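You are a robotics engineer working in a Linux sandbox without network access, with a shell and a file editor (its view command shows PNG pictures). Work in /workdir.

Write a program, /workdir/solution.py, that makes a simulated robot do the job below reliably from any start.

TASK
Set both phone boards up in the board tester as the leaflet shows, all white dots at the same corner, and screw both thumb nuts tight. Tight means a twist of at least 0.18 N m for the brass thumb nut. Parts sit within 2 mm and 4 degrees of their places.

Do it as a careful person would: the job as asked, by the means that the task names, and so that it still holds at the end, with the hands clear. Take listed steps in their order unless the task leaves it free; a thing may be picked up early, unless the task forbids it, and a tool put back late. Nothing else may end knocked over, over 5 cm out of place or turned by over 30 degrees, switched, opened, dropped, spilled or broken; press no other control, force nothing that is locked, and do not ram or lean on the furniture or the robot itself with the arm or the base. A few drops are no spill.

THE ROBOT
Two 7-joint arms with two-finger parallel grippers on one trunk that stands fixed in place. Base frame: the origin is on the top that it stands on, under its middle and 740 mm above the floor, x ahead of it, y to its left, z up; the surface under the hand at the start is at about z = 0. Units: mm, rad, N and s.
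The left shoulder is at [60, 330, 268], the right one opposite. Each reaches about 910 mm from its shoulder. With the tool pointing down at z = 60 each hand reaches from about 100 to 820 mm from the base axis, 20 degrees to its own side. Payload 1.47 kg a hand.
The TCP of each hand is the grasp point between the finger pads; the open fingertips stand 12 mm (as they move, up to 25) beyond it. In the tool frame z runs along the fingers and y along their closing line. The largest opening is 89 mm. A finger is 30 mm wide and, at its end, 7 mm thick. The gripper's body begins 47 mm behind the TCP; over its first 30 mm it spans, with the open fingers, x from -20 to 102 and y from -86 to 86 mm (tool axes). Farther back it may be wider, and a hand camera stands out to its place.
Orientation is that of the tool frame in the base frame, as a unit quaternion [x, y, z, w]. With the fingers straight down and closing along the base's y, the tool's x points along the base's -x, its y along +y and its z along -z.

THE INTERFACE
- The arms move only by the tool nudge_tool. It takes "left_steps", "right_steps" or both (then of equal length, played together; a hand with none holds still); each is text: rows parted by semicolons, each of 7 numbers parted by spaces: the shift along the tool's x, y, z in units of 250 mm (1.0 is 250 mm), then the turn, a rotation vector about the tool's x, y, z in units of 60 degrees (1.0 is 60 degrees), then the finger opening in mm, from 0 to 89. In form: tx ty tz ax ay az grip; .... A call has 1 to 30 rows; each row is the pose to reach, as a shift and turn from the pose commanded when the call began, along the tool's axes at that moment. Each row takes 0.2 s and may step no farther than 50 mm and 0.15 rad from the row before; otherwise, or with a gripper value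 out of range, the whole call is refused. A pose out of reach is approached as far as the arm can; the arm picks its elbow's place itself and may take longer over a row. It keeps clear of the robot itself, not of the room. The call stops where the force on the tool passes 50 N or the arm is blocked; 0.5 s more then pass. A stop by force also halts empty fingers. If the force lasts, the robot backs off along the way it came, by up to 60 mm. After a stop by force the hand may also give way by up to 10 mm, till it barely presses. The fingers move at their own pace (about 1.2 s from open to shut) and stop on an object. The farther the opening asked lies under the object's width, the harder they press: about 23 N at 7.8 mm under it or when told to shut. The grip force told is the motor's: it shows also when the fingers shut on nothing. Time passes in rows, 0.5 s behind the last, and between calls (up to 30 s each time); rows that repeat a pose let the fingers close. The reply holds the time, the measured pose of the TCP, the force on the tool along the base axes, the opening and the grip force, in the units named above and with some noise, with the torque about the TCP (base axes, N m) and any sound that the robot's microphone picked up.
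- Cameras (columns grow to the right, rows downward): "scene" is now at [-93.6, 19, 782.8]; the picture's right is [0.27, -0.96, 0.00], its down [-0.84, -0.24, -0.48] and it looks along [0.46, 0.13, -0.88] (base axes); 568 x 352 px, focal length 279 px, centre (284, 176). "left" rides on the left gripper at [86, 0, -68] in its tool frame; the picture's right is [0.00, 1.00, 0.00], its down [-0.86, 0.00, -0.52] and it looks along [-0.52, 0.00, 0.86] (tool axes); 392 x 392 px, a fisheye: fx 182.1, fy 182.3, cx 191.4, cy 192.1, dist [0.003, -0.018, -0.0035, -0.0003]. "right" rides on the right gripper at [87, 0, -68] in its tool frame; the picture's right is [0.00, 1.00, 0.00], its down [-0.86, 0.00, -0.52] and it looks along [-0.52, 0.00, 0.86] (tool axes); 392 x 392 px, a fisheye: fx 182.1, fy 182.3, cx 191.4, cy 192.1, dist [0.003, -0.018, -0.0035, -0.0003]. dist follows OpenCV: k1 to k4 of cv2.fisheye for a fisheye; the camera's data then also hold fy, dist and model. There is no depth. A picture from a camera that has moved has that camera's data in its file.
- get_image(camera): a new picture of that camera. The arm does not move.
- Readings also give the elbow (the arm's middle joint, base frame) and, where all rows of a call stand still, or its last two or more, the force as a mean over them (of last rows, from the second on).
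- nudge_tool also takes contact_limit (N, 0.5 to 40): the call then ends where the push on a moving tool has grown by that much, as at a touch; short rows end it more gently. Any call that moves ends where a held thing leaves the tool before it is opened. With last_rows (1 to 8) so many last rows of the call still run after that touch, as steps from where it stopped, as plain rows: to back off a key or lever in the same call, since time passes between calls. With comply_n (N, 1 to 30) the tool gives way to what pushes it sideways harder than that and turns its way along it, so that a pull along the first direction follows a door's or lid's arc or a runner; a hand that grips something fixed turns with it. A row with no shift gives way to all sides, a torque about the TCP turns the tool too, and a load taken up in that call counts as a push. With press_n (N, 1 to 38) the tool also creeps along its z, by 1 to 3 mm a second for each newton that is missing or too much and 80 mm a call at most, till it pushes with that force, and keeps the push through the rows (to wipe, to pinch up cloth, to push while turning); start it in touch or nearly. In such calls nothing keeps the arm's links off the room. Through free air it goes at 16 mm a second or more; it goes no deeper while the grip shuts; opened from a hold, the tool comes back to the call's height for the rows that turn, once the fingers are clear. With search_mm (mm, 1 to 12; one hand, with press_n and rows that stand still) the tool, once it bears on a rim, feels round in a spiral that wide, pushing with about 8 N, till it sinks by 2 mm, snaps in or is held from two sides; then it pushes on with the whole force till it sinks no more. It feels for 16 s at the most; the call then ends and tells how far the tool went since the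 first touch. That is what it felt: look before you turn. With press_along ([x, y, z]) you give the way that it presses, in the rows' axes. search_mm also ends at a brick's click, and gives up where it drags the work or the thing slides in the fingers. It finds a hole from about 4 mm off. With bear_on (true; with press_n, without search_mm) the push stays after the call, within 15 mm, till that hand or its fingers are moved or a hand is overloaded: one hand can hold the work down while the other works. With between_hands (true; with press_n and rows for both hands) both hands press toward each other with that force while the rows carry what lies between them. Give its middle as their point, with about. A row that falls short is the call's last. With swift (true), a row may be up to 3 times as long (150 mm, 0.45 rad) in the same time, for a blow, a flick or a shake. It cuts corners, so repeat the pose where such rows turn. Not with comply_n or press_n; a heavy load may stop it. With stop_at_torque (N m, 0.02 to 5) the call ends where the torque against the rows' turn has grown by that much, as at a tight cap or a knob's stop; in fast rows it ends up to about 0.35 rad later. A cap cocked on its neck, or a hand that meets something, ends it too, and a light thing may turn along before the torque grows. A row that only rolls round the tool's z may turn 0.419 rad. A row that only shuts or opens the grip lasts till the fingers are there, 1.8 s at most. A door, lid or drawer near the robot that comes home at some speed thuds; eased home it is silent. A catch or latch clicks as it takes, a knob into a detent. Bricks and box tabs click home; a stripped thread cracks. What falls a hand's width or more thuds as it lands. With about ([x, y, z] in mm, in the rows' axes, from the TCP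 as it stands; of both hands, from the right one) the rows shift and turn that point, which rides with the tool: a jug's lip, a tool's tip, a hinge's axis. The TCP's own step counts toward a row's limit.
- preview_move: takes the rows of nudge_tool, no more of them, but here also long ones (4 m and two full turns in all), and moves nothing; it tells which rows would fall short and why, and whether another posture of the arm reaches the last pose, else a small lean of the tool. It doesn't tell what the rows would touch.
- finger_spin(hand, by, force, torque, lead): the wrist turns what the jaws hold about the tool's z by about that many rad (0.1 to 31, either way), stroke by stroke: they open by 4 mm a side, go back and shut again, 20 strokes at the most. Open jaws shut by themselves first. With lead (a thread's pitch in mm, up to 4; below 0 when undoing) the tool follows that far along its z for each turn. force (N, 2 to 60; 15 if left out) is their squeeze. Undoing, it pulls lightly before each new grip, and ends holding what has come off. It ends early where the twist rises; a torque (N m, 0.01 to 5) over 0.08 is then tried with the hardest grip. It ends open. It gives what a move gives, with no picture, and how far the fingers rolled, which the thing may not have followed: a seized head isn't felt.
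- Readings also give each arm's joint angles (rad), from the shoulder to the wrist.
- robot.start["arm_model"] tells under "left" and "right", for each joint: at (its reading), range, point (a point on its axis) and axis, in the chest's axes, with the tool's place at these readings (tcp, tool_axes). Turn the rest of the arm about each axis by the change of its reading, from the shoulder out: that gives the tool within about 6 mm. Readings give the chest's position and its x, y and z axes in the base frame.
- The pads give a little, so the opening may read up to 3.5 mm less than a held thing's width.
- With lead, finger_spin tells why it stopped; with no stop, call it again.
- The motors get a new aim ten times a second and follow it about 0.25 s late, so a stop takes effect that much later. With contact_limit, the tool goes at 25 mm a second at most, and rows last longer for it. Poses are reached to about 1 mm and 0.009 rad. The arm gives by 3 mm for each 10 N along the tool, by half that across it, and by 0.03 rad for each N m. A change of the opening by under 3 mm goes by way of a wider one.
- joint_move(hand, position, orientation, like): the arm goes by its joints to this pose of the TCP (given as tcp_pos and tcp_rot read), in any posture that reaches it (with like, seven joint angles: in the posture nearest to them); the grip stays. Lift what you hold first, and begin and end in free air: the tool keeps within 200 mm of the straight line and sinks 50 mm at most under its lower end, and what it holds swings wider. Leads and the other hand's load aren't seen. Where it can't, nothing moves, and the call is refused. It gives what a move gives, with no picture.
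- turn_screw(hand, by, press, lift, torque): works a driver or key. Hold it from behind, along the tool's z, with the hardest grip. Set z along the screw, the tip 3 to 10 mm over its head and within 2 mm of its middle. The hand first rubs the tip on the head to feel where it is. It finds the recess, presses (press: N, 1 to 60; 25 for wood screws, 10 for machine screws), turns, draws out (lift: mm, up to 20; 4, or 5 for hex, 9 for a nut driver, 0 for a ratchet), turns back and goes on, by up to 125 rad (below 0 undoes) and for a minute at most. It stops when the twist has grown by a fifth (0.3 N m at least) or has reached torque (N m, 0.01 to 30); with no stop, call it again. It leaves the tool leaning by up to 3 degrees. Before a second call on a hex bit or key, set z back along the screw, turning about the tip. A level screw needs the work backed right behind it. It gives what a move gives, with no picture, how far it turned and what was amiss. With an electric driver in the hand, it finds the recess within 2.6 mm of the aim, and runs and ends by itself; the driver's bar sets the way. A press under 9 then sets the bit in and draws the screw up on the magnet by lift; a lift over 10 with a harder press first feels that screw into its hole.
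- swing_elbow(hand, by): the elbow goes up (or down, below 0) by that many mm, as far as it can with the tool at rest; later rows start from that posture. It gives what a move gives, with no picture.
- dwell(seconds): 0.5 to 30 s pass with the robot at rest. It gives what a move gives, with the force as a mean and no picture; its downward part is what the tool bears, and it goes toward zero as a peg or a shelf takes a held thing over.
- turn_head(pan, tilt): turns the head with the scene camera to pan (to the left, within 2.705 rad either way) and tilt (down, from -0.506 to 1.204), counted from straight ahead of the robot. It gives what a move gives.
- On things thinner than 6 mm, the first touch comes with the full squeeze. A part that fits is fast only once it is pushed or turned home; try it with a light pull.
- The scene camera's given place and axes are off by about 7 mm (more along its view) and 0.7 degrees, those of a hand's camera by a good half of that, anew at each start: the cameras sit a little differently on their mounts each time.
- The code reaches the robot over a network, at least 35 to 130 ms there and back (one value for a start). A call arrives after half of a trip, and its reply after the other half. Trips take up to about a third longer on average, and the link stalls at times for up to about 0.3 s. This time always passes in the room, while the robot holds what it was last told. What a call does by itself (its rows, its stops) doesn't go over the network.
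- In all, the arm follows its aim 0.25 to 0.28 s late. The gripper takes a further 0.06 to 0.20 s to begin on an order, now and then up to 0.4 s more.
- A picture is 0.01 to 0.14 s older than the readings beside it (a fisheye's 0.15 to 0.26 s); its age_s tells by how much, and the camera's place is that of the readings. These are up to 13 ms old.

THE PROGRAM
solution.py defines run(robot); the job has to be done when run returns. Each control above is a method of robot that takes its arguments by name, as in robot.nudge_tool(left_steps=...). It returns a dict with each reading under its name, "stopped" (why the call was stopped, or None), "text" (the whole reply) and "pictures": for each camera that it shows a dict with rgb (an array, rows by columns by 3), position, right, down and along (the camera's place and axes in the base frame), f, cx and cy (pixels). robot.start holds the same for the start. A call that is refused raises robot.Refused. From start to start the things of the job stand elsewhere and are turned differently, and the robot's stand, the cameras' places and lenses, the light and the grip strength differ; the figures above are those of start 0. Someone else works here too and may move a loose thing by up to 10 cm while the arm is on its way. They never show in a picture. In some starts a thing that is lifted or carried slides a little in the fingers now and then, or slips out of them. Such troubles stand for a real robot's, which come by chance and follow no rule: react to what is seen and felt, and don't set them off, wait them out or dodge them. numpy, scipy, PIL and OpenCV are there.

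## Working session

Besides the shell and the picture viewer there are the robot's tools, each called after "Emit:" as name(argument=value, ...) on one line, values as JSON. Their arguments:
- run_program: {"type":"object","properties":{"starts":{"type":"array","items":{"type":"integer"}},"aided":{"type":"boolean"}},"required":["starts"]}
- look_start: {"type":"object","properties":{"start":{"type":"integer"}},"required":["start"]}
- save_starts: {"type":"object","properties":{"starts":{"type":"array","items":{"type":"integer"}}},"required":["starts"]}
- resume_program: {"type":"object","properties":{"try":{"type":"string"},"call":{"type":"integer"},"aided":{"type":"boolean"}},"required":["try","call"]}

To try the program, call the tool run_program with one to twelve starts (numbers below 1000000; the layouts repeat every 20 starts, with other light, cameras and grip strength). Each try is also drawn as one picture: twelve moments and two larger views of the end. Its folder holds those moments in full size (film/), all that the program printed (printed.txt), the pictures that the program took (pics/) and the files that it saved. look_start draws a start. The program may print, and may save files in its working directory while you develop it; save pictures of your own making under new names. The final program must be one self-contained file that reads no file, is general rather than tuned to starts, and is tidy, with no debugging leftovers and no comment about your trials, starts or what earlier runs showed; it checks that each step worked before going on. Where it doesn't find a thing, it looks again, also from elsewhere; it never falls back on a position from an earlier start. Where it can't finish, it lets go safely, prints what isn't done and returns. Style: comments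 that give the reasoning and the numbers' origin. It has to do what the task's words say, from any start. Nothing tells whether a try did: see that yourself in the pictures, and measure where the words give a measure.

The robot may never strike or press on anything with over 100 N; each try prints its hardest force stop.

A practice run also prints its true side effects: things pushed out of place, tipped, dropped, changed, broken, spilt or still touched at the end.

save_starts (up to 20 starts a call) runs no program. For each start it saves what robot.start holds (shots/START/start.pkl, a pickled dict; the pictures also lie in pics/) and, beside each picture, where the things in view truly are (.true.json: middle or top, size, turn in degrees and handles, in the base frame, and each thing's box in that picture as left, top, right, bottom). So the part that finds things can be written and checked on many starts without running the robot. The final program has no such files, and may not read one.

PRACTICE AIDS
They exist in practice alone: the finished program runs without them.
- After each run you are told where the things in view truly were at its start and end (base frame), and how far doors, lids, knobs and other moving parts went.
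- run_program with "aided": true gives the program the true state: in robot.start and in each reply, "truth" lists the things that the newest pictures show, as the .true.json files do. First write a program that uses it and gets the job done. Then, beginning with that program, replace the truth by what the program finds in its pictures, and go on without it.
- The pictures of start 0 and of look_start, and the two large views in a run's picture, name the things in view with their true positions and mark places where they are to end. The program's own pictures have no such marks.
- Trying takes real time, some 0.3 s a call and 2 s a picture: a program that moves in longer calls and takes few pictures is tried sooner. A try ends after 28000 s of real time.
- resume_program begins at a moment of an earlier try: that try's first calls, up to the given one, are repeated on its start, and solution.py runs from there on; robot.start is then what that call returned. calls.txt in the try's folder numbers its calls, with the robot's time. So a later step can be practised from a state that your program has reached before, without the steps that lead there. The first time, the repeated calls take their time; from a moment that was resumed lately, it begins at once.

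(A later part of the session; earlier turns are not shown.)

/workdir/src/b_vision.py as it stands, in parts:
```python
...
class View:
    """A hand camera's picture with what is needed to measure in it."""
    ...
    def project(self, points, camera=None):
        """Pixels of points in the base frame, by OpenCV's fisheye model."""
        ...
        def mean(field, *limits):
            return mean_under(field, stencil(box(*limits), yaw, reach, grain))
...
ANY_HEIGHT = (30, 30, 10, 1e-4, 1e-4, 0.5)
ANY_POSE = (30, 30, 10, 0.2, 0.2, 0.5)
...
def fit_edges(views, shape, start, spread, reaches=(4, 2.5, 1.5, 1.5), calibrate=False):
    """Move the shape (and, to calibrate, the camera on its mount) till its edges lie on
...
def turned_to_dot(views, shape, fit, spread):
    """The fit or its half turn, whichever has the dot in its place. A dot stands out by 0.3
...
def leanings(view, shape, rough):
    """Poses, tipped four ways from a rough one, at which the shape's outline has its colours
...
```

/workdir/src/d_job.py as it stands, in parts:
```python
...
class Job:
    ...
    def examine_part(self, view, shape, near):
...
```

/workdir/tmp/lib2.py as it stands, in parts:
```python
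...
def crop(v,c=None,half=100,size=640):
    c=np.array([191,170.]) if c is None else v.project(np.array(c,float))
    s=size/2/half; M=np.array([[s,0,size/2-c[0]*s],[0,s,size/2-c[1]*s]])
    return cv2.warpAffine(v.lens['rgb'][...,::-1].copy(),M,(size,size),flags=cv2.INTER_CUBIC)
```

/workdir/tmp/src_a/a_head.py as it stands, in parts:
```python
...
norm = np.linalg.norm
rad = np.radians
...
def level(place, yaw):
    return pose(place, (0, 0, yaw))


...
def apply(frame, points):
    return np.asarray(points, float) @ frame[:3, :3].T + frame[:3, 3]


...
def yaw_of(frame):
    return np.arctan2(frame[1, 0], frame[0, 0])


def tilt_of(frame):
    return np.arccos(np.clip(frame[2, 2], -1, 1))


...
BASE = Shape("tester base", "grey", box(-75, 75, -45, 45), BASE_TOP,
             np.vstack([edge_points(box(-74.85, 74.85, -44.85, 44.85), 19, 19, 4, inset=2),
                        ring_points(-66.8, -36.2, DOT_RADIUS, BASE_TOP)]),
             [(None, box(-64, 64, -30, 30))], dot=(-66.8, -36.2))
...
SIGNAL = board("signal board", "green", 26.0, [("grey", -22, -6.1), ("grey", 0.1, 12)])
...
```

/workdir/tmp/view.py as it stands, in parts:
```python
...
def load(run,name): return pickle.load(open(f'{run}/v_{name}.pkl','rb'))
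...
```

```bash
cd /workdir && cat src/dev.py tmp/e35.py tmp/s2.sh tmp/lib2.py tmp/lean_data.py tmp/lean_eval.py tmp/ed.py tmp/mv.py
```

```text
# ---- dev hooks
import pickle, time, os, traceback
np.set_printoptions(precision=2, suppress=True, linewidth=170)
DEV = dict(n=0, truth={}, t=0.0, t0=time.time(), robot=None)
def desc(T): return '[%.2f %.2f %.2f] yaw %.2f tilt %.1f' % (*T[:3, 3], np.degrees(yaw_of(T)), np.degrees(tilt_of(T)))
def tdesc(T):
    y, l = yaw_and_lean(T)
    return '[%.1f %.1f %.1f] yaw %.1f lean %s' % (*T[:3, 3], np.degrees(y), np.degrees(l[:2]).round(1))
def log(*a): print('%6.1f' % DEV['t'], *a, flush=True)
class Spy:
    def __init__(s, r): s.r = r; s.start = r.start; s.Refused = r.Refused; s.calls = 0
    def __getattr__(s, name):
        f = getattr(s.r, name)
        def g(**kw):
            rep = f(**kw); s.calls += 1
            DEV['t'] = rep.get('t', DEV['t'])
            if name == 'get_image' and rep.get('truth'): DEV['truth'] = rep['truth']
            if name == 'swing_elbow':
                h = kw['hand']; log('#%d' % s.calls, 'ELBOW', rep[h + '_elbow'], rep[h + '_tcp_pos'], rep[h + '_joint angles'], rep['stopped'])
            elif name in ('finger_spin', 'joint_move'):
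                log('#%d' % s.calls, name, kw, '\n      ' + ' | '.join(l for l in rep['text'].split('\n') if not l.startswith(('chest', 'head', 'right' if kw['hand'] == 'left' else 'left'))))
            elif name == 'nudge_tool':
                extra = [l for l in rep['text'].split('\n') if not l.startswith(('chest', 'head', 'right', 'left', 't:', 'stops so far'))]
                if extra and not (len(extra) == 1 and 'changed by as much' in extra[0]): log('#%d' % s.calls, 'TEXT', extra)
            elif name == 'preview_move' and 'every row' not in rep['text']:
                log('   preview:', rep['text'][:230].replace('\n', ' '))
            return rep
        return g
_look = Arm.look
def look(self):
    v = _look(self); DEV['n'] += 1; v.n = DEV['n']
    pickle.dump(dict(pic=v.lens, mount=self.mount, correction=self.correction, gap=self.gap, truth=DEV['truth']), open('v_%03d.pkl' % v.n, 'wb'))
    log('#%d' % self.robot.calls, 'look', v.n, self.side, tdesc(v.tool), 'j7 %.0f' % np.degrees(self.reading('joint angles')[6]), 'elbow z %.0f' % self.reading('elbow')[2], 'WOUND' if self.wound else '')
    return v
Arm.look = look
_feel = Arm.feel
def feel(self, end, *a, **k):
    start = self.tool; r = _feel(self, end, *a, **k)
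    log('#%d' % self.robot.calls, '  feel from', start[:3, 3] - end[:3, 3], 'TOUCH' if r else 'free', 'miss', self.tool[:3, 3] - end[:3, 3], 'rot', np.degrees(turn_of(self.tool @ inv(end))), 'z %.1f' % self.tool[2, 3], 'F', self.reading('wrist_force'), 'gap', self.gap)
    return r
Arm.feel = feel
_approach = Arm.approach
def approach(self, end, over=0.0, **k):
    c = self.robot.calls; _approach(self, end, over, **k); end = shifted(end, over * UP)
    log('#%d' % self.robot.calls, '  approach in %d calls' % (self.robot.calls - c), 'miss', self.tool[:3, 3] - end[:3, 3], 'rot', np.degrees(turn_of(self.tool @ inv(end))))
Arm.approach = approach
_grip = Arm.grip
def grip(self, o):
    _grip(self, o); log('  grip %.1f' % o, 'gap', self.gap, 'force', self.reading('finger_force'), 'F', self.reading('wrist_force'), 'z %.1f' % self.tool[2, 3])
Arm.grip = grip
def truth_of(shape, near):
    c = [t for t in DEV['truth'] or [] if shape.name in t['name']]
    if not c: return ''
    t = min(c, key=lambda t: norm(np.array(t['centre'][:2]) - near[:2, 3]))
    return 'TRUE %s yaw %s tilt %s z %s' % (t['centre'][:2], t['yaw'], t['tilt'], t['foot_top_z'])
_depth = [0]
def logged(name):
    f = globals()[name]
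    def g(*a, **k):
        _depth[0] += 1
        try: r = f(*a, **k)
        finally: _depth[0] -= 1
        if _depth[0] == 0:
            sh = a[1] if isinstance(a[1], Shape) else NUT
            if isinstance(r, Fit):
                log('  ', name, sh.name + ('(u)' if sh in (*UNDERSIDE.values(), NUT_ON_HEAD) else ''), desc(r.where), 'q %.2f n %d' % (r.quality, r.count), truth_of(sh, r.where), ('corr %s %s' % (r.correction[:3, 3], np.degrees(turn_of(r.correction)))) if k.get('calibrate') else '')
            elif name == 'spot':
                log('  ', name, sh.name, ['%.2f %s' % (sc, w[:2, 3]) for sc, w in r])
            elif name == 'fit_nut':
                log('  ', name, desc(r[0]), 'axis', r[0][:3, 2], 'misfit %.4f' % r[1], truth_of(NUT, r[0]))
        return r
    globals()[name] = g
for _n in ('fit_edges', 'measure', 'spot', 'fit_nut', 'measure_held'):
    if _n in globals(): logged(_n)
_press = Arm.press
def press(self, search=0):
    s = self.tool; _press(self, search); log('#%d' % self.robot.calls, '  press', search, 'went', self.tool[:3, 3] - s[:3, 3], 'F', self.reading('wrist_force'))
Arm.press = press
_settle = Arm.settle
def settle(self, end, *a):
    c = self.robot.calls; _settle(self, end, *a)
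    log('  settle in %d calls' % (self.robot.calls - c), 'miss', self.tool[:3, 3] - end[:3, 3])
Arm.settle = settle
def _wrap_load(name):
    f = getattr(Load, name)
    def g(self, view):
        h = self.held; r = f(self, view); T = view.tool @ self.held
        if name == 'follow': log('SLIDE', self.shape.name, desc(inv(h) @ self.held), 'q %.2f' % r.quality)
        log('  ', name, 'held says', desc(T), 'bias', (self.seen[:3, 3] - self.held[:3, 3]), truth_of(self.shape, T)); return r
    setattr(Load, name, g)
_wrap_load('note'); _wrap_load('follow')
_inspect = Job.inspect
_best_fit = best_fit
def best_fit(view, shape, starts, spread):
    _depth[0] += 1; f = _best_fit(view, shape, starts, spread); _depth[0] -= 1
    if _depth[0] == 0: log('   best_fit', shape.name, desc(f.where), 'q %.2f' % f.quality)
    return f
def inspect(self, shape):
    view, stack = _inspect(self, shape); seat = stack @ pose(shape.seat * UP)
    if shape is not NUT:
        _depth[0] += 1; f = fit_edges([view], shape, seat, FLAT if shape in BOARDS else ANY_HEIGHT); _depth[0] -= 1
        log('OFF', shape.name, desc(inv(seat) @ f.where), 'q %.2f' % f.quality, 'dot %.2f' % dot_contrast(view, shape, f.where) if shape.dot else '', truth_of(shape, seat))
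    return view, stack
Job.inspect = inspect
def traced(name):
    f = getattr(Job, name)
    def g(self, *a, **k):
        log('>>', name, *[x.name if isinstance(x, Shape) else x if np.ndim(x) == 0 and not isinstance(x, (View, list, Arm)) else '' for x in a if not isinstance(x, list)])
        r = f(self, *a, **k)
        if name in ('press_home', 'sits', 'fetch_nut'): log('<<', name, r)
        if name == 'inspect_nut': log('<< nut height %.2f' % r[0], truth_of(NUT, r[1]))
        return r
    setattr(Job, name, g)
for _n in ('survey', 'calibrate', 'take', 'put_back', 'hand_over', 'second_look', 'recover', 'press_home', 'sits', 'fetch_nut', 'put_nut', 'inspect_nut', 'reach_for_nut'): traced(_n)
_setback = Setback.__init__
def setback(self, *a): _setback(self, *a); log('SETBACK', *a)
Setback.__init__ = setback
_run = run
def run(robot):
    spy = Spy(robot)
    try: (experiment if 'experiment' in globals() else _run)(spy)
    except Exception: print(traceback.format_exc())
    log('END real %.0f s, calls %d, looks %d' % (time.time() - DEV['t0'], spy.calls, DEV['n']))
    print((' ' * 399 + '.') * 7)
traced('slide_clear')
_drag = Arm.drag
def drag(self, end, **k):
    s = self.tool; _drag(self, end, **k); log('#%d' % self.robot.calls, '  drag', k, 'went', self.tool[:3, 3] - s[:3, 3], 'F', self.reading('wrist_force'), self.reply['stopped'])
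Arm.drag = drag
_park = Arm.park
def park(self):
    c = self.robot.calls; _park(self)
    if self.robot.calls > c: log('PARKED', self.side, self.reading('joint angles'))
Arm.park = park

def experiment(robot):
    """Each thing is let go once on its way to the tester, to try the recovery."""
    job = Job(robot)
    rng = np.random.default_rng(int(abs(robot.start['left_tcp_pos'][0]) * 10))
    aim = Job.aim
    done = set()
    def drop_aim(self, place):
        key = (self.load.shape.name, len(self.started))
        if key not in done:
            done.add(key)
            arm = self.arm
            target = self.tester @ place @ inv(self.load.held)
            legs = arm.route(viewpoint(arm, target, self.tester, SUPPORT[self.load.shape]))
            if legs:
                rows = [item for leg in legs for item in line(*leg, stride=15)]
                want = rng.uniform(20, 130)
                far = [apart(item, self.tester) for item in rows]
                k = next((i for i, d in enumerate(far) if d < want), len(rows) - 1)
                arm.move(rows[:k + 1])
                log('LET GO on purpose', key, tdesc(arm.tool), 'tester', desc(self.tester))
                arm.grip(arm.gap + 20)
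                raise Setback('let go on purpose')
        return aim(self, place)
    Job.aim = drop_aim
    global SETBACKS
    SETBACKS = 60
    try:
        job.work()
        print('Both boards done')
    finally:
        job.stand_clear()
#!/bin/sh
# troubles only
for d in runs/$1*; do echo "== $d"; grep -E "SETBACK|END|Traceback|Error|Not finished|Both boards|Trying again: (no loose|the .* was not found)|>> (survey|put_back|hand_over|slide_clear)|LET GO|<< press_home False|joint_move|SLIDE.* -?[1-9][0-9]*\.[0-9]+\] " $d/printed.txt | sed -E 's/\{.hand.: //; s/stopped in row.*\): //; s/; the commanded.*//' | cut -c1-${2:-120}; done
import pickle, json, sys, time, glob
from PIL import Image
exec(open('/workdir/src/a_head.py').read()+open('/workdir/src/b_vision.py').read()+open('/workdir/src/c_arm.py').read()+open('/workdir/src/d_job.py').read())
np.set_printoptions(precision=2,suppress=True,linewidth=170)
def desc(T): return '[%.2f %.2f %.2f] yaw %.2f tilt %.1f'%(*T[:3,3],np.degrees(yaw_of(T)),np.degrees(tilt_of(T)))
def pic(run,name):
    d=json.load(open(f'/workdir/runs/{run}/pics/{name}.json')); d['rgb']=np.array(Image.open(f'/workdir/runs/{run}/pics/{name}.png').convert('RGB')); return d
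class R: pass
def job_for(start):
    r=R(); r.start=pickle.load(open(f'/workdir/shots/{start}/start.pkl','rb')); return Job(r)
def crop(v,c=None,half=100,size=640):
    c=np.array([191,170.]) if c is None else v.project(np.array(c,float))
    s=size/2/half; M=np.array([[s,0,size/2-c[0]*s],[0,s,size/2-c[1]*s]])
    return cv2.warpAffine(v.lens['rgb'][...,::-1].copy(),M,(size,size),flags=cv2.INTER_CUBIC)
exec(open('/workdir/tmp/lib2.py').read())
import collections
cases=[]; count=collections.Counter()
for f in sorted(glob.glob('runs/*/v_*.pkl')):
    try: d=pickle.load(open(f,'rb'))
    except Exception: continue
    if not isinstance(d,dict) or 'truth' not in d or not d['truth'] or 'mount' not in d or np.allclose(d['correction'],np.eye(4)) or d['gap']<80: continue
    cam=np.array(d['pic']['position'])
    for t in d['truth']:
        sh=[s for s in STACK if s.name==t['name']]
        if not sh or 'tilt' not in t: continue
        tilt=t['tilt']
        if 4<tilt<176 and norm(cam[:2]-t['centre'][:2])<75 and cam[2]<215:
            key=(f.split('/')[1],t['name'],tuple(np.round(np.array(t['centre'][:2])/6)))
            count[key]+=1
            if count[key]<=5: cases.append((f,t))
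print(len(cases),len(count))
for k,v in count.items(): print(k[:2],v,[ (t['tilt'],t['foot_top_z']) for f,t in cases if k[0] in f and t['name']==k[1]][0])
pickle.dump(cases,open('tmp/lean_cases.pkl','wb'))
exec(open('/workdir/tmp/lib2.py').read())
if len(sys.argv)>1: exec(open(sys.argv[1]).read())
cases=[(f,t) for f,t in pickle.load(open('tmp/lean_cases.pkl','rb')) if not ('039_start201' in f and t['tilt']==5) and not ('025_start40' in f and f[-6:-4]>'24')]
job=Job.__new__(Job); job.started=set(); job.allowed=lambda p: np.ones(p.shape[:-1],bool); job.last_seen={}
ok=bad=none=0; t0=time.time()
for f,t in cases:
    d=pickle.load(open(f,'rb')); v=View(d['pic'],d['mount'],d['correction'],d['gap'])
    shape=[s for s in STACK if s.name==t['name']][0]
    near=level((*t['centre'][:2],t['foot_top_z'][0]),0)
    try: face,where=job.examine_part(v,shape,near)
    except Setback: face=None
    if face is None: none+=1; print('NONE',f,t['name'],t['tilt']); continue
    mid=apply(where,(0,0,face.top/2)); tilt=np.degrees(tilt_of(where)); tilt=tilt if face is shape else 180-tilt
    e=norm(mid[:2]-t['centre'][:2]); ez=mid[2]-np.mean(t['foot_top_z'])
    good=e<5 and abs(tilt-t['tilt'])<9 and abs(ez)<8
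    ok+=good; bad+=not good
    if not good: print('BAD ',f,t['name'],t['tilt'],'got tilt %.0f e %.1f ez %.1f'%(tilt,e,ez))
print('ok',ok,'bad',bad,'none',none,'%.0f s'%(time.time()-t0))
def edit(path, pairs):
    s=open(path).read()
    for a,b in pairs:
        assert s.count(a)==1,(path,s.count(a),a)
        s=s.replace(a,b)
    open(path,'w').write(s)
def between(path,a,b):
    s=open(path).read(); i=s.index(a); return s[i:s.index(b,i)]
exec(open('/workdir/tmp/lib2.py').read())
run=sys.argv[1]; ims=[]
for n in sys.argv[2:]:
    d=pickle.load(open(f'runs/{run}/v_{int(n):03d}.pkl','rb')); v=View(d['pic'],d['mount'],d['correction'],d['gap']); im=crop(v,None,130,320); cv2.putText(im,n,(4,16),0,0.6,(0,255,255),1); ims.append(im)
while len(ims)%5: ims.append(ims[0]*0)
cv2.imwrite('tmp/o.png',np.vstack([np.hstack(ims[i:i+5]) for i in range(0,len(ims),5)]))
```

```bash
cd /workdir && python3 tmp/lean_data.py && python3 tmp/lean_eval.py
```

```text
103 38
('012_start0', 'logic board') 1 (22, [35.0, 61.0])
('012_start0', 'logic board') 3 (22, [35.0, 61.0])
('012_start0', 'logic board') 7 (22, [35.0, 61.0])
('016_start17', 'pressure plate') 5 (15, [9.0, 28.0])
('016_start17', 'pressure plate') 1 (15, [9.0, 28.0])
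('016_start17', 'pressure plate') 4 (15, [9.0, 28.0])
('016_start17', 'pressure plate') 1 (15, [9.0, 28.0])
('016_start17', 'pressure plate') 1 (15, [9.0, 28.0])
('016_start17', 'pressure plate') 3 (15, [9.0, 28.0])
('016_start17', 'pressure plate') 3 (15, [9.0, 28.0])
('016_start17', 'pressure plate') 2 (15, [9.0, 28.0])
('016_start7', 'logic board') 1 (7, [35.0, 43.0])
('020_start37', 'pressure plate') 1 (6, [36.0, 56.0])
('022_start29', 'signal board') 1 (7, [26.0, 32.0])
('022_start36', 'pressure plate') 4 (165, [0.0, 18.0])
('025_start40', 'logic board') 46 (7, [35.0, 42.0])
('025_start57', 'signal board') 1 (6, [26.0, 34.0])
('027_start40', 'logic board') 1 (8, [35.0, 42.0])
('027_start41', 'logic board') 1 (8, [35.0, 42.0])
('027_start48', 'signal board') 1 (7, [26.0, 32.0])
('027_start48', 'logic board') 1 (7, [35.0, 42.0])
('027_start49', 'logic board') 1 (7, [35.0, 42.0])
('039_start200', 'locating plate') 2 (15, [0.0, 38.0])
('039_start200', 'pressure plate') 66 (7, [30.0, 54.0])
('039_start201', 'locating plate') 7 (24, [20.0, 76.0])
('039_start201', 'locating plate') 14 (24, [20.0, 76.0])
('039_start201', 'pin plate') 8 (5, [27.0, 47.0])
('039_start201', 'logic board') 7 (5, [36.0, 44.0])
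('039_start201', 'pressure plate') 4 (12, [21.0, 56.0])
('039_start203', 'signal board') 2 (20, [0.0, 25.0])
('039_start203', 'pin plate') 4 (142, [-2.0, 32.0])
('040_start200', 'locating plate') 2 (14, [0.0, 40.0])
('040_start200', 'logic board') 1 (9, [0.0, 13.0])
('040_start200', 'pressure plate') 8 (7, [30.0, 54.0])
('040_start203', 'locating plate') 1 (23, [20.0, 75.0])
('040_start203', 'signal board') 2 (21, [0.0, 26.0])
('040_start204', 'locating plate') 3 (171, [7.0, 28.0])
('040_start204', 'signal board') 27 (168, [16.0, 28.0])
BAD  runs/039_start203/v_019.pkl signal board 20 got tilt 0 e 0.5 ez -8.8
NONE runs/039_start203/v_031.pkl pin plate 142
BAD  runs/040_start203/v_016.pkl signal board 21 got tilt 1 e 0.5 ez -6.4
NONE runs/040_start204/v_037.pkl signal board 168
NONE runs/040_start204/v_042.pkl signal board 168
BAD  runs/040_start204/v_052.pkl signal board 168 got tilt 180 e 1.1 ez 2.5
NONE runs/040_start204/v_054.pkl signal board 168
BAD  runs/040_start204/v_055.pkl signal board 168 got tilt 180 e 1.2 ez -0.9
ok 82 bad 4 none 4 71 s
```

```bash
cd /workdir && tmp/s2.sh 040_start204 150 | grep -v "joint_move\|^      t:\|SETBACK let go" | head -90
```

```text
== runs/040_start204
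  69.4 LET GO on purpose ('locating plate', 0) [364.4 218.9 100.8] yaw -12.6 lean [-0.3 -0.2] tester [399.92 205.36 -0.00] yaw -5.61 tilt 0.0
  97.7 >> hand_over locating plate
 132.0 SETBACK the locating plate lay upside down
 132.0 >> put_back
 186.7 SLIDE locating plate [0.00 -0.00 -2.62] yaw -0.00 tilt 0.2 q 0.96
 233.2 LET GO on purpose ('signal board', 0) [330.6 153.6 99.1] yaw -43.7 lean [ 0.1 -0. ] tester [399.63 205.57 0.00] yaw -5.70 tilt 0.0
 252.1 SETBACK the fingers met something on the way to the signal board
 279.4 SETBACK the fingers did not close on the signal board
 290.6 >> slide_clear signal board 
 305.9 SETBACK the signal board had to be slid clear
 325.0 SETBACK the fingers met something on the way to the signal board
 342.1 SETBACK the fingers met something on the way to the signal board
 354.6 >> slide_clear signal board 
 369.9 SETBACK the signal board had to be slid clear
 388.4 SETBACK the fingers met something on the way to the signal board
 412.3 SETBACK the signal board slipped out of the fingers
 428.4 SETBACK the fingers met something on the way to the signal board
 435.5 >> slide_clear signal board 
 449.5 SETBACK the signal board had to be slid clear
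 470.4 SETBACK the fingers did not close on the signal board
 499.9 SETBACK the left arm stopped: the held thing left the tool
 505.4 SETBACK the signal board is not where it was seen
 505.4 >> survey -0.8
 541.6 SETBACK the signal board is not where it was seen
 582.4 SETBACK the signal board is not where it was seen
 582.4 >> survey 0.8
 644.7 SETBACK the fingers met something on the way to the signal board
 682.5 SETBACK the fingers met something on the way to the signal board
 703.8 SETBACK the fingers met something on the way to the signal board
 725.6 SETBACK the fingers met something on the way to the signal board
 748.4 SETBACK the fingers did not close on the signal board
 761.7 SETBACK the signal board is not where it was seen
 788.2 SETBACK the signal board is not where it was seen
 824.6 SETBACK the fingers met something on the way to the signal board
 871.6 SETBACK the fingers did not close on the signal board
 887.4 SETBACK the signal board is not where it was seen
 922.5 SETBACK the fingers met something on the way to the signal board
 929.6 SETBACK the signal board is not where it was seen
 977.9 SETBACK the fingers did not close on the signal board
 991.3 SETBACK the signal board is not where it was seen
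1013.3 >> slide_clear signal board 
1029.6 SETBACK the signal board had to be slid clear
1037.5 SETBACK the signal board is not where it was seen
1062.3 SETBACK the fingers met something on the way to the signal board
1075.2 SETBACK the signal board is not where it was seen
1101.5 SETBACK the fingers met something on the way to the signal board
1114.0 >> slide_clear signal board 
1130.2 SETBACK the signal board had to be slid clear
1142.0 SETBACK the signal board is not where it was seen
1174.7 SETBACK the fingers did not close on the signal board
1196.0 SETBACK the fingers met something on the way to the signal board
1209.7 SETBACK the signal board is not where it was seen
1238.8 SETBACK the signal board is not where it was seen
1256.5 >> slide_clear signal board 
1276.4 SETBACK the signal board had to be slid clear
1283.7 SETBACK the signal board is not where it was seen
1302.3 SETBACK the signal board is not where it was seen
1318.7 SETBACK the signal board is not where it was seen
1318.7 >> survey -0.8
1370.0 SETBACK the signal board is not where it was seen
1388.2 SETBACK the signal board is not where it was seen
1388.2 >> survey 0.8
1422.3 SETBACK the signal board is not where it was seen
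1439.6 SETBACK the signal board is not where it was seen
Trying again: the signal board was not found within reach
1459.2 SETBACK the signal board is not where it was seen
1483.2 SETBACK the signal board is not where it was seen
1483.2 >> survey -0.8
1525.6 SETBACK the signal board is not where it was seen
1545.3 SETBACK the signal board is not where it was seen
1545.3 >> survey 0.8
1592.3 SETBACK the signal board is not where it was seen
1608.5 SETBACK the signal board is not where it was seen
Traceback (most recent call last):
Traceback (most recent call last):
1613.6 END real 1311 s, calls 1514, looks 149
```

```bash
cd /workdir && cat > tmp/u204.py <<'EOF'
exec(open('/workdir/tmp/lib2.py').read())
if len(sys.argv)>1: exec(open(sys.argv[1]).read())
job=Job.__new__(Job); job.started=set(); job.allowed=lambda p: np.ones(p.shape[:-1],bool); job.last_seen={}
ok=bad=none=0; t0=time.time()
for f in sorted(glob.glob('runs/040_start204/v_*.pkl')):
    d=pickle.load(open(f,'rb'))
    if d['gap']<80 or np.allclose(d['correction'],np.eye(4)): continue
    ts=[t for t in d['truth'] if t['name']=='signal board']
    if not ts: continue
    t=ts[0]; cam=np.array(d['pic']['position'])
    if norm(cam[:2]-t['centre'][:2])>75 or cam[2]>215: continue
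    v=View(d['pic'],d['mount'],d['correction'],d['gap'])
    shape=SIGNAL
    near=level((*t['centre'][:2],t['foot_top_z'][0]),0)
    try: face,where=job.examine_part(v,shape,near)
    except Setback: face=None
    if face is None: none+=1; print('NONE',f[-7:-4],t['centre'],t['yaw'],t['tilt'],t['foot_top_z']); continue
    mid=apply(where,(0,0,face.top/2)); tilt=np.degrees(tilt_of(where)); tilt=tilt if face is shape else 180-tilt
    e=norm(mid[:2]-t['centre'][:2]); ez=mid[2]-np.mean(t['foot_top_z'])
    good=e<5 and abs(tilt-t['tilt'])<9 and abs(ez)<5
    ok+=good; bad+=not good
    print('ok  ' if good else 'BAD ',f[-7:-4],t['centre'],t['yaw'],t['tilt'],t['foot_top_z'],'got tilt %.0f e %.1f ez %.1f'%(tilt,e,ez))
print('ok',ok,'bad',bad,'none',none,'%.0f s'%(time.time()-t0))
EOF
python3 tmp/u204.py
```

```text
ok   017 [294.0, 88.0, 19.0] -88.0 0 [17.0, 20.0] got tilt 0 e 1.5 ez -0.9
ok   019 [333.0, 146.0, 2.0] -1.0 0 [0.0, 3.0] got tilt 0 e 1.1 ez -0.9
ok   020 [333.0, 146.0, 2.0] -1.0 0 [0.0, 3.0] got tilt 0 e 1.0 ez -0.9
ok   021 [333.0, 146.0, 2.0] -1.0 0 [0.0, 3.0] got tilt 0 e 1.1 ez -0.9
ok   022 [333.0, 146.0, 2.0] -1.0 0 [0.0, 3.0] got tilt 0 e 1.0 ez -0.9
ok   023 [334.0, 145.0, 2.0] -1.0 0 [0.0, 3.0] got tilt 0 e 1.5 ez -0.9
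ok   024 [361.0, 138.0, 2.0] -8.0 0 [0.0, 3.0] got tilt 0 e 0.8 ez -0.9
ok   025 [361.0, 138.0, 2.0] -8.0 0 [0.0, 3.0] got tilt 0 e 0.8 ez -0.9
ok   026 [361.0, 138.0, 2.0] -8.0 0 [0.0, 3.0] got tilt 0 e 0.6 ez -0.9
ok   027 [361.0, 138.0, 2.0] -8.0 0 [0.0, 3.0] got tilt 0 e 0.8 ez -0.9
ok   028 [361.0, 138.0, 2.0] -8.0 0 [0.0, 3.0] got tilt 0 e 1.0 ez -0.9
ok   029 [372.0, 130.0, 2.0] -10.0 0 [0.0, 3.0] got tilt 0 e 1.0 ez -0.9
ok   030 [372.0, 130.0, 2.0] -10.0 0 [0.0, 3.0] got tilt 0 e 0.9 ez -0.9
ok   032 [372.0, 132.0, 2.0] -1.0 0 [0.0, 3.0] got tilt 0 e 0.5 ez -0.9
ok   033 [372.0, 132.0, 2.0] -1.0 0 [0.0, 3.0] got tilt 0 e 0.5 ez -0.9
ok   034 [374.0, 116.0, 2.0] -2.0 0 [0.0, 3.0] got tilt 0 e 1.1 ez -0.9
ok   035 [375.0, 114.0, 2.0] -3.0 0 [0.0, 3.0] got tilt 0 e 0.4 ez -0.9
NONE 037 [372.0, 251.0, 22.0] -25.0 168 [16.0, 28.0]
NONE 042 [372.0, 251.0, 22.0] -25.0 168 [16.0, 28.0]
BAD  052 [372.0, 251.0, 22.0] -25.0 168 [16.0, 28.0] got tilt 180 e 1.1 ez 2.5
NONE 054 [372.0, 251.0, 22.0] -25.0 168 [16.0, 28.0]
BAD  055 [372.0, 251.0, 22.0] -25.0 168 [16.0, 28.0] got tilt 180 e 1.2 ez -0.9
BAD  056 [372.0, 251.0, 22.0] -25.0 168 [16.0, 28.0] got tilt 180 e 0.9 ez 2.0
ok   058 [372.0, 251.0, 22.0] -25.0 168 [16.0, 28.0] got tilt 169 e 0.7 ez 1.3
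NONE 059 [372.0, 251.0, 22.0] -25.0 168 [16.0, 28.0]
BAD  060 [372.0, 251.0, 22.0] -25.0 168 [16.0, 28.0] got tilt 180 e 0.9 ez -1.1
BAD  062 [372.0, 251.0, 22.0] -25.0 168 [16.0, 28.0] got tilt 180 e 0.9 ez 1.7
BAD  064 [372.0, 251.0, 22.0] -25.0 168 [16.0, 28.0] got tilt 121 e 16.3 ez -33.0
BAD  066 [372.0, 251.0, 22.0] -25.0 168 [16.0, 28.0] got tilt 180 e 1.0 ez 2.1
BAD  067 [372.0, 251.0, 22.0] -25.0 168 [16.0, 28.0] got tilt 123 e 16.3 ez -38.0
BAD  069 [372.0, 251.0, 22.0] -25.0 168 [16.0, 28.0] got tilt 180 e 1.1 ez 0.8
BAD  070 [372.0, 251.0, 22.0] -25.0 168 [16.0, 28.0] got tilt 180 e 1.1 ez 0.7
BAD  072 [372.0, 251.0, 22.0] -25.0 168 [16.0, 28.0] got tilt 180 e 0.9 ez 2.1
BAD  073 [372.0, 251.0, 22.0] -25.0 168 [16.0, 28.0] got tilt 180 e 1.4 ez 4.1
ok   074 [372.0, 251.0, 22.0] -25.0 168 [16.0, 28.0] got tilt 172 e 1.4 ez 3.8
BAD  075 [372.0, 251.0, 22.0] -25.0 168 [16.0, 28.0] got tilt 180 e 1.4 ez 3.4
BAD  077 [374.0, 250.0, 22.0] -25.0 168 [16.0, 28.0] got tilt 180 e 0.7 ez 2.6
ok   079 [374.0, 250.0, 22.0] -25.0 168 [16.0, 28.0] got tilt 166 e 1.4 ez 2.2
BAD  080 [374.0, 250.0, 22.0] -25.0 168 [16.0, 28.0] got tilt 180 e 1.1 ez -0.3
NONE 081 [374.0, 250.0, 22.0] -25.0 168 [16.0, 28.0]
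NONE 082 [374.0, 250.0, 22.0] -25.0 168 [16.0, 28.0]
ok   083 [374.0, 250.0, 22.0] -25.0 168 [16.0, 28.0] got tilt 167 e 1.1 ez 2.0
BAD  084 [374.0, 250.0, 22.0] -25.0 168 [16.0, 28.0] got tilt 180 e 1.2 ez 2.2
BAD  085 [374.0, 250.0, 22.0] -25.0 168 [16.0, 28.0] got tilt 180 e 1.0 ez 3.9
BAD  087 [393.0, 267.0, 2.0] -8.0 180 [0.0, 3.0] got tilt 166 e 1.4 ez 4.0
NONE 088 [393.0, 267.0, 2.0] -8.0 180 [0.0, 3.0]
ok   089 [393.0, 267.0, 2.0] -8.0 180 [0.0, 3.0] got tilt 180 e 0.6 ez 2.7
BAD  090 [393.0, 267.0, 2.0] -8.0 180 [0.0, 3.0] got tilt 168 e 0.8 ez 5.2
NONE 092 [394.0, 266.0, 2.0] -8.0 180 [0.0, 3.0]
BAD  093 [394.0, 266.0, 2.0] -8.0 180 [0.0, 3.0] got tilt 180 e 1.2 ez 5.8
BAD  094 [394.0, 266.0, 2.0] -8.0 180 [0.0, 3.0] got tilt 169 e 2.0 ez 6.5
BAD  096 [394.0, 266.0, 2.0] -8.0 180 [0.0, 3.0] got tilt 155 e 1.0 ez 11.3
NONE 097 [394.0, 266.0, 2.0] -8.0 180 [0.0, 3.0]
BAD  098 [394.0, 266.0, 2.0] -8.0 180 [0.0, 3.0] got tilt 173 e 2.1 ez 7.1
ok   099 [394.0, 266.0, 2.0] -8.0 180 [0.0, 3.0] got tilt 180 e 1.2 ez -0.1
BAD  100 [394.0, 266.0, 2.0] -8.0 180 [0.0, 3.0] got tilt 180 e 1.9 ez 8.9
BAD  101 [394.0, 266.0, 2.0] -8.0 180 [0.0, 3.0] got tilt 155 e 1.3 ez 17.9
NONE 102 [394.0, 266.0, 2.0] -8.0 180 [0.0, 3.0]
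BAD  103 [394.0, 266.0, 2.0] -8.0 180 [0.0, 3.0] got tilt 174 e 1.8 ez 6.0
BAD  104 [394.0, 266.0, 2.0] -8.0 180 [0.0, 3.0] got tilt 180 e 1.7 ez 8.8
BAD  105 [397.0, 265.0, 2.0] -9.0 180 [0.0, 3.0] got tilt 180 e 1.9 ez 8.9
NONE 106 [397.0, 265.0, 2.0] -9.0 180 [0.0, 3.0]
BAD  107 [397.0, 265.0, 2.0] -9.0 180 [0.0, 3.0] got tilt 150 e 2.4 ez 7.8
NONE 108 [397.0, 265.0, 2.0] -9.0 180 [0.0, 3.0]
BAD  109 [397.0, 265.0, 2.0] -9.0 180 [0.0, 3.0] got tilt 174 e 1.4 ez 5.6
BAD  110 [397.0, 265.0, 2.0] -9.0 180 [0.0, 3.0] got tilt 151 e 1.4 ez 16.4
NONE 111 [397.0, 265.0, 2.0] -9.0 180 [0.0, 3.0]
BAD  112 [397.0, 265.0, 2.0] -9.0 180 [0.0, 3.0] got tilt 162 e 0.6 ez 7.1
BAD  113 [397.0, 265.0, 2.0] -9.0 180 [0.0, 3.0] got tilt 160 e 1.1 ez 8.9
BAD  114 [397.0, 265.0, 2.0] -9.0 180 [0.0, 3.0] got tilt 171 e 1.9 ez 5.1
NONE 115 [397.0, 260.0, 2.0] -7.0 180 [0.0, 3.0]
BAD  116 [397.0, 260.0, 2.0] -7.0 180 [0.0, 3.0] got tilt 127 e 2.0 ez -4.9
NONE 117 [397.0, 260.0, 2.0] -7.0 180 [0.0, 3.0]
NONE 118 [397.0, 260.0, 2.0] -7.0 180 [0.0, 3.0]
BAD  124 [397.0, 260.0, 2.0] -7.0 180 [0.0, 3.0] got tilt 128 e 1.8 ez 5.6
NONE 125 [397.0, 260.0, 2.0] -7.0 180 [0.0, 3.0]
NONE 130 [397.0, 260.0, 2.0] -7.0 180 [0.0, 3.0]
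NONE 132 [397.0, 260.0, 2.0] -7.0 180 [0.0, 3.0]
BAD  133 [397.0, 260.0, 2.0] -7.0 180 [0.0, 3.0] got tilt 140 e 7.6 ez -21.2
NONE 134 [397.0, 260.0, 2.0] -7.0 180 [0.0, 3.0]
BAD  140 [397.0, 260.0, 2.0] -7.0 180 [0.0, 3.0] got tilt 148 e 2.6 ez -18.0
ok   141 [397.0, 260.0, 2.0] -7.0 180 [0.0, 3.0] got tilt 180 e 1.3 ez -0.1
NONE 142 [397.0, 260.0, 2.0] -7.0 180 [0.0, 3.0]
BAD  147 [397.0, 260.0, 2.0] -7.0 180 [0.0, 3.0] got tilt 168 e 4.6 ez 12.1
NONE 148 [397.0, 260.0, 2.0] -7.0 180 [0.0, 3.0]
ok 24 bad 39 none 22 127 s
```

```bash
cd /workdir && cat > tmp/show204.py <<'EOF'
exec(open('/workdir/tmp/lib2.py').read())
ims=[]
for n in sys.argv[2:]:
    d=pickle.load(open(f'runs/{sys.argv[1]}/v_{int(n):03d}.pkl','rb')); v=View(d['pic'],d['mount'],d['correction'],d['gap'])
    t=[t for t in d['truth'] if t['name']=='signal board'][0]
    c=np.array([*t['centre'][:2],t['foot_top_z'][1]])
    im=crop(v,c,55,400); p=v.project(c); s=400/2/55
    T=level((*c[:2],t['foot_top_z'][0]),rad(t['yaw']))
    cv2.putText(im,n,(4,16),0,0.6,(0,255,255),1); ims.append(im)
while len(ims)%4: ims.append(ims[0]*0)
cv2.imwrite('tmp/o.png',np.vstack([np.hstack(ims[i:i+4]) for i in range(0,len(ims),4)]))
EOF
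python3 tmp/show204.py 040_start204 37 42 54 64 87 88 93 100 101 106 117 133
```

```text
(no output)
```

View /workdir/tmp/o.png

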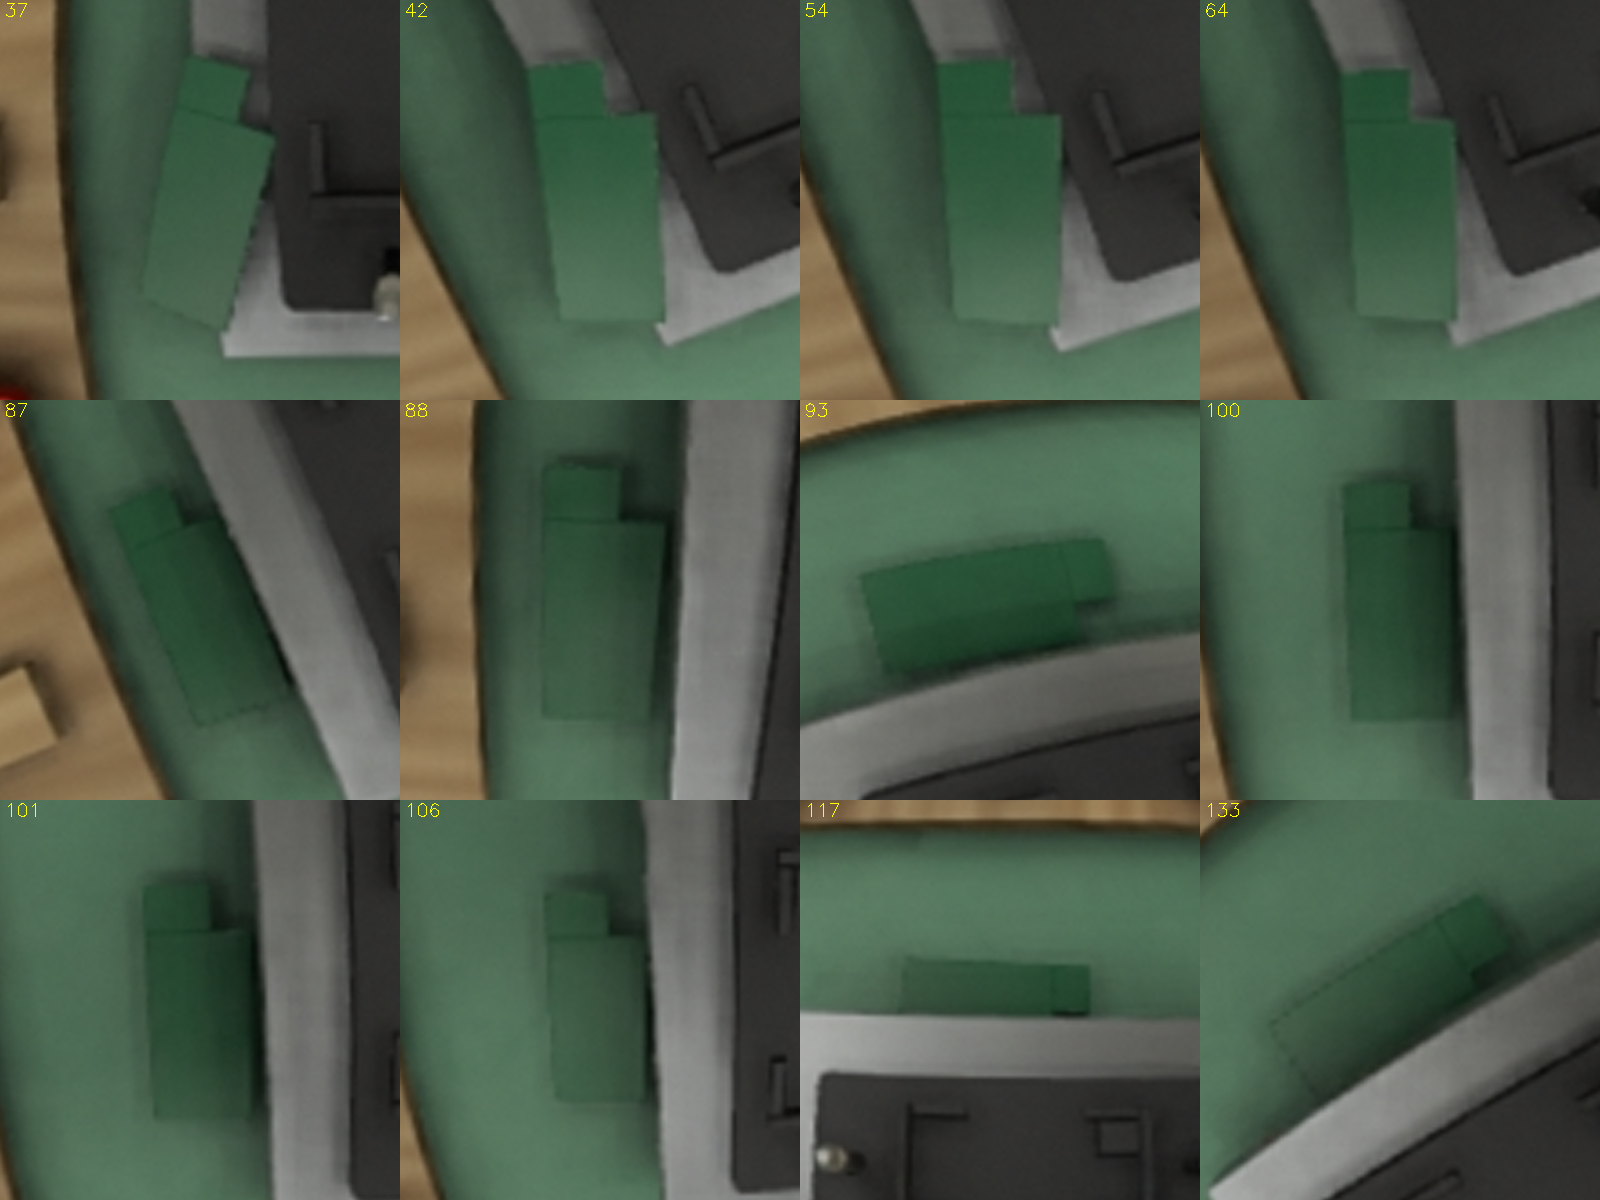

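```bash
cd /workdir && cat > tmp/var1.py <<'EOF'
def best_fit(views, shape, starts, spread):
    return max((fit_edges(views, shape, start, spread, (4, 2.5, 1.5)) for start in starts),
               key=lambda fit: fit.quality * fit.count ** 0.5)
def measure(views, shape, rough):
    starts = [level(apply(rough, (x, 0, 0)), yaw_of(rough)) for x in (0, -3, 3)]
    flat = turned_to_dot(views, shape, best_fit(views, shape, starts, ANY_HEIGHT), ANY_HEIGHT)
    if flat.quality > 0.93 or shape is BASE:
        return flat
    starts = [rough, flat.where, *leanings(views[0], shape, rough)]
    leaning = turned_to_dot(views, shape, best_fit(views, shape, starts, ANY_POSE), ANY_POSE)
    return leaning if leaning.quality > flat.quality + 0.05 and leaning.count > 0.8 * flat.count else flat
EOF
(python3 tmp/lean_eval.py tmp/var1.py > tmp/o1.txt &) ; python3 tmp/u204.py tmp/var1.py | tail -70; cat tmp/o1.txt
```

```text
ok   035 [375.0, 114.0, 2.0] -3.0 0 [0.0, 3.0] got tilt 0 e 0.4 ez -0.9
NONE 037 [372.0, 251.0, 22.0] -25.0 168 [16.0, 28.0]
NONE 042 [372.0, 251.0, 22.0] -25.0 168 [16.0, 28.0]
BAD  052 [372.0, 251.0, 22.0] -25.0 168 [16.0, 28.0] got tilt 180 e 1.1 ez 2.5
NONE 054 [372.0, 251.0, 22.0] -25.0 168 [16.0, 28.0]
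BAD  055 [372.0, 251.0, 22.0] -25.0 168 [16.0, 28.0] got tilt 180 e 1.2 ez -0.9
BAD  056 [372.0, 251.0, 22.0] -25.0 168 [16.0, 28.0] got tilt 180 e 0.9 ez 2.0
ok   058 [372.0, 251.0, 22.0] -25.0 168 [16.0, 28.0] got tilt 169 e 0.7 ez 1.3
NONE 059 [372.0, 251.0, 22.0] -25.0 168 [16.0, 28.0]
BAD  060 [372.0, 251.0, 22.0] -25.0 168 [16.0, 28.0] got tilt 180 e 0.9 ez -1.1
BAD  062 [372.0, 251.0, 22.0] -25.0 168 [16.0, 28.0] got tilt 180 e 0.9 ez 1.7
BAD  064 [372.0, 251.0, 22.0] -25.0 168 [16.0, 28.0] got tilt 121 e 16.3 ez -33.0
BAD  066 [372.0, 251.0, 22.0] -25.0 168 [16.0, 28.0] got tilt 180 e 1.0 ez 2.1
BAD  067 [372.0, 251.0, 22.0] -25.0 168 [16.0, 28.0] got tilt 123 e 16.3 ez -38.0
BAD  069 [372.0, 251.0, 22.0] -25.0 168 [16.0, 28.0] got tilt 180 e 1.1 ez 0.8
BAD  070 [372.0, 251.0, 22.0] -25.0 168 [16.0, 28.0] got tilt 180 e 1.1 ez 0.7
BAD  072 [372.0, 251.0, 22.0] -25.0 168 [16.0, 28.0] got tilt 180 e 0.9 ez 2.1
BAD  073 [372.0, 251.0, 22.0] -25.0 168 [16.0, 28.0] got tilt 180 e 1.4 ez 4.1
ok   074 [372.0, 251.0, 22.0] -25.0 168 [16.0, 28.0] got tilt 172 e 1.4 ez 3.8
BAD  075 [372.0, 251.0, 22.0] -25.0 168 [16.0, 28.0] got tilt 180 e 1.4 ez 3.4
BAD  077 [374.0, 250.0, 22.0] -25.0 168 [16.0, 28.0] got tilt 180 e 0.7 ez 2.6
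ok   079 [374.0, 250.0, 22.0] -25.0 168 [16.0, 28.0] got tilt 166 e 1.4 ez 2.2
BAD  080 [374.0, 250.0, 22.0] -25.0 168 [16.0, 28.0] got tilt 180 e 1.1 ez -0.3
NONE 081 [374.0, 250.0, 22.0] -25.0 168 [16.0, 28.0]
NONE 082 [374.0, 250.0, 22.0] -25.0 168 [16.0, 28.0]
ok   083 [374.0, 250.0, 22.0] -25.0 168 [16.0, 28.0] got tilt 167 e 1.1 ez 2.0
BAD  084 [374.0, 250.0, 22.0] -25.0 168 [16.0, 28.0] got tilt 180 e 1.2 ez 2.2
BAD  085 [374.0, 250.0, 22.0] -25.0 168 [16.0, 28.0] got tilt 180 e 1.0 ez 3.9
BAD  087 [393.0, 267.0, 2.0] -8.0 180 [0.0, 3.0] got tilt 166 e 1.4 ez 4.0
NONE 088 [393.0, 267.0, 2.0] -8.0 180 [0.0, 3.0]
ok   089 [393.0, 267.0, 2.0] -8.0 180 [0.0, 3.0] got tilt 180 e 0.6 ez 2.7
BAD  090 [393.0, 267.0, 2.0] -8.0 180 [0.0, 3.0] got tilt 168 e 0.8 ez 5.2
NONE 092 [394.0, 266.0, 2.0] -8.0 180 [0.0, 3.0]
BAD  093 [394.0, 266.0, 2.0] -8.0 180 [0.0, 3.0] got tilt 180 e 1.2 ez 5.8
BAD  094 [394.0, 266.0, 2.0] -8.0 180 [0.0, 3.0] got tilt 169 e 2.0 ez 6.5
BAD  096 [394.0, 266.0, 2.0] -8.0 180 [0.0, 3.0] got tilt 155 e 1.0 ez 11.3
NONE 097 [394.0, 266.0, 2.0] -8.0 180 [0.0, 3.0]
BAD  098 [394.0, 266.0, 2.0] -8.0 180 [0.0, 3.0] got tilt 173 e 2.1 ez 7.1
ok   099 [394.0, 266.0, 2.0] -8.0 180 [0.0, 3.0] got tilt 180 e 1.2 ez -0.1
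BAD  100 [394.0, 266.0, 2.0] -8.0 180 [0.0, 3.0] got tilt 180 e 1.9 ez 8.9
BAD  101 [394.0, 266.0, 2.0] -8.0 180 [0.0, 3.0] got tilt 155 e 1.3 ez 17.9
NONE 102 [394.0, 266.0, 2.0] -8.0 180 [0.0, 3.0]
BAD  103 [394.0, 266.0, 2.0] -8.0 180 [0.0, 3.0] got tilt 174 e 1.8 ez 6.0
BAD  104 [394.0, 266.0, 2.0] -8.0 180 [0.0, 3.0] got tilt 180 e 1.7 ez 8.8
BAD  105 [397.0, 265.0, 2.0] -9.0 180 [0.0, 3.0] got tilt 180 e 1.9 ez 8.9
NONE 106 [397.0, 265.0, 2.0] -9.0 180 [0.0, 3.0]
BAD  107 [397.0, 265.0, 2.0] -9.0 180 [0.0, 3.0] got tilt 150 e 2.4 ez 7.8
NONE 108 [397.0, 265.0, 2.0] -9.0 180 [0.0, 3.0]
BAD  109 [397.0, 265.0, 2.0] -9.0 180 [0.0, 3.0] got tilt 174 e 1.4 ez 5.6
BAD  110 [397.0, 265.0, 2.0] -9.0 180 [0.0, 3.0] got tilt 151 e 1.4 ez 16.4
NONE 111 [397.0, 265.0, 2.0] -9.0 180 [0.0, 3.0]
BAD  112 [397.0, 265.0, 2.0] -9.0 180 [0.0, 3.0] got tilt 162 e 0.6 ez 7.1
BAD  113 [397.0, 265.0, 2.0] -9.0 180 [0.0, 3.0] got tilt 160 e 1.1 ez 8.9
BAD  114 [397.0, 265.0, 2.0] -9.0 180 [0.0, 3.0] got tilt 171 e 1.9 ez 5.1
NONE 115 [397.0, 260.0, 2.0] -7.0 180 [0.0, 3.0]
BAD  116 [397.0, 260.0, 2.0] -7.0 180 [0.0, 3.0] got tilt 168 e 1.6 ez -23.1
NONE 117 [397.0, 260.0, 2.0] -7.0 180 [0.0, 3.0]
NONE 118 [397.0, 260.0, 2.0] -7.0 180 [0.0, 3.0]
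BAD  124 [397.0, 260.0, 2.0] -7.0 180 [0.0, 3.0] got tilt 180 e 0.2 ez -16.1
NONE 125 [397.0, 260.0, 2.0] -7.0 180 [0.0, 3.0]
NONE 130 [397.0, 260.0, 2.0] -7.0 180 [0.0, 3.0]
NONE 132 [397.0, 260.0, 2.0] -7.0 180 [0.0, 3.0]
BAD  133 [397.0, 260.0, 2.0] -7.0 180 [0.0, 3.0] got tilt 140 e 7.6 ez -21.2
NONE 134 [397.0, 260.0, 2.0] -7.0 180 [0.0, 3.0]
NONE 140 [397.0, 260.0, 2.0] -7.0 180 [0.0, 3.0]
ok   141 [397.0, 260.0, 2.0] -7.0 180 [0.0, 3.0] got tilt 180 e 1.3 ez -0.1
NONE 142 [397.0, 260.0, 2.0] -7.0 180 [0.0, 3.0]
BAD  147 [397.0, 260.0, 2.0] -7.0 180 [0.0, 3.0] got tilt 180 e 1.5 ez -12.7
NONE 148 [397.0, 260.0, 2.0] -7.0 180 [0.0, 3.0]
ok 24 bad 38 none 23 146 s
BAD  runs/039_start203/v_019.pkl signal board 20 got tilt 0 e 0.5 ez -8.8
NONE runs/039_start203/v_031.pkl pin plate 142
BAD  runs/040_start203/v_016.pkl signal board 21 got tilt 1 e 0.5 ez -6.4
NONE runs/040_start204/v_037.pkl signal board 168
NONE runs/040_start204/v_042.pkl signal board 168
BAD  runs/040_start204/v_052.pkl signal board 168 got tilt 180 e 1.1 ez 2.5
NONE runs/040_start204/v_054.pkl signal board 168
BAD  runs/040_start204/v_055.pkl signal board 168 got tilt 180 e 1.2 ez -0.9
ok 82 bad 4 none 4 69 s
```

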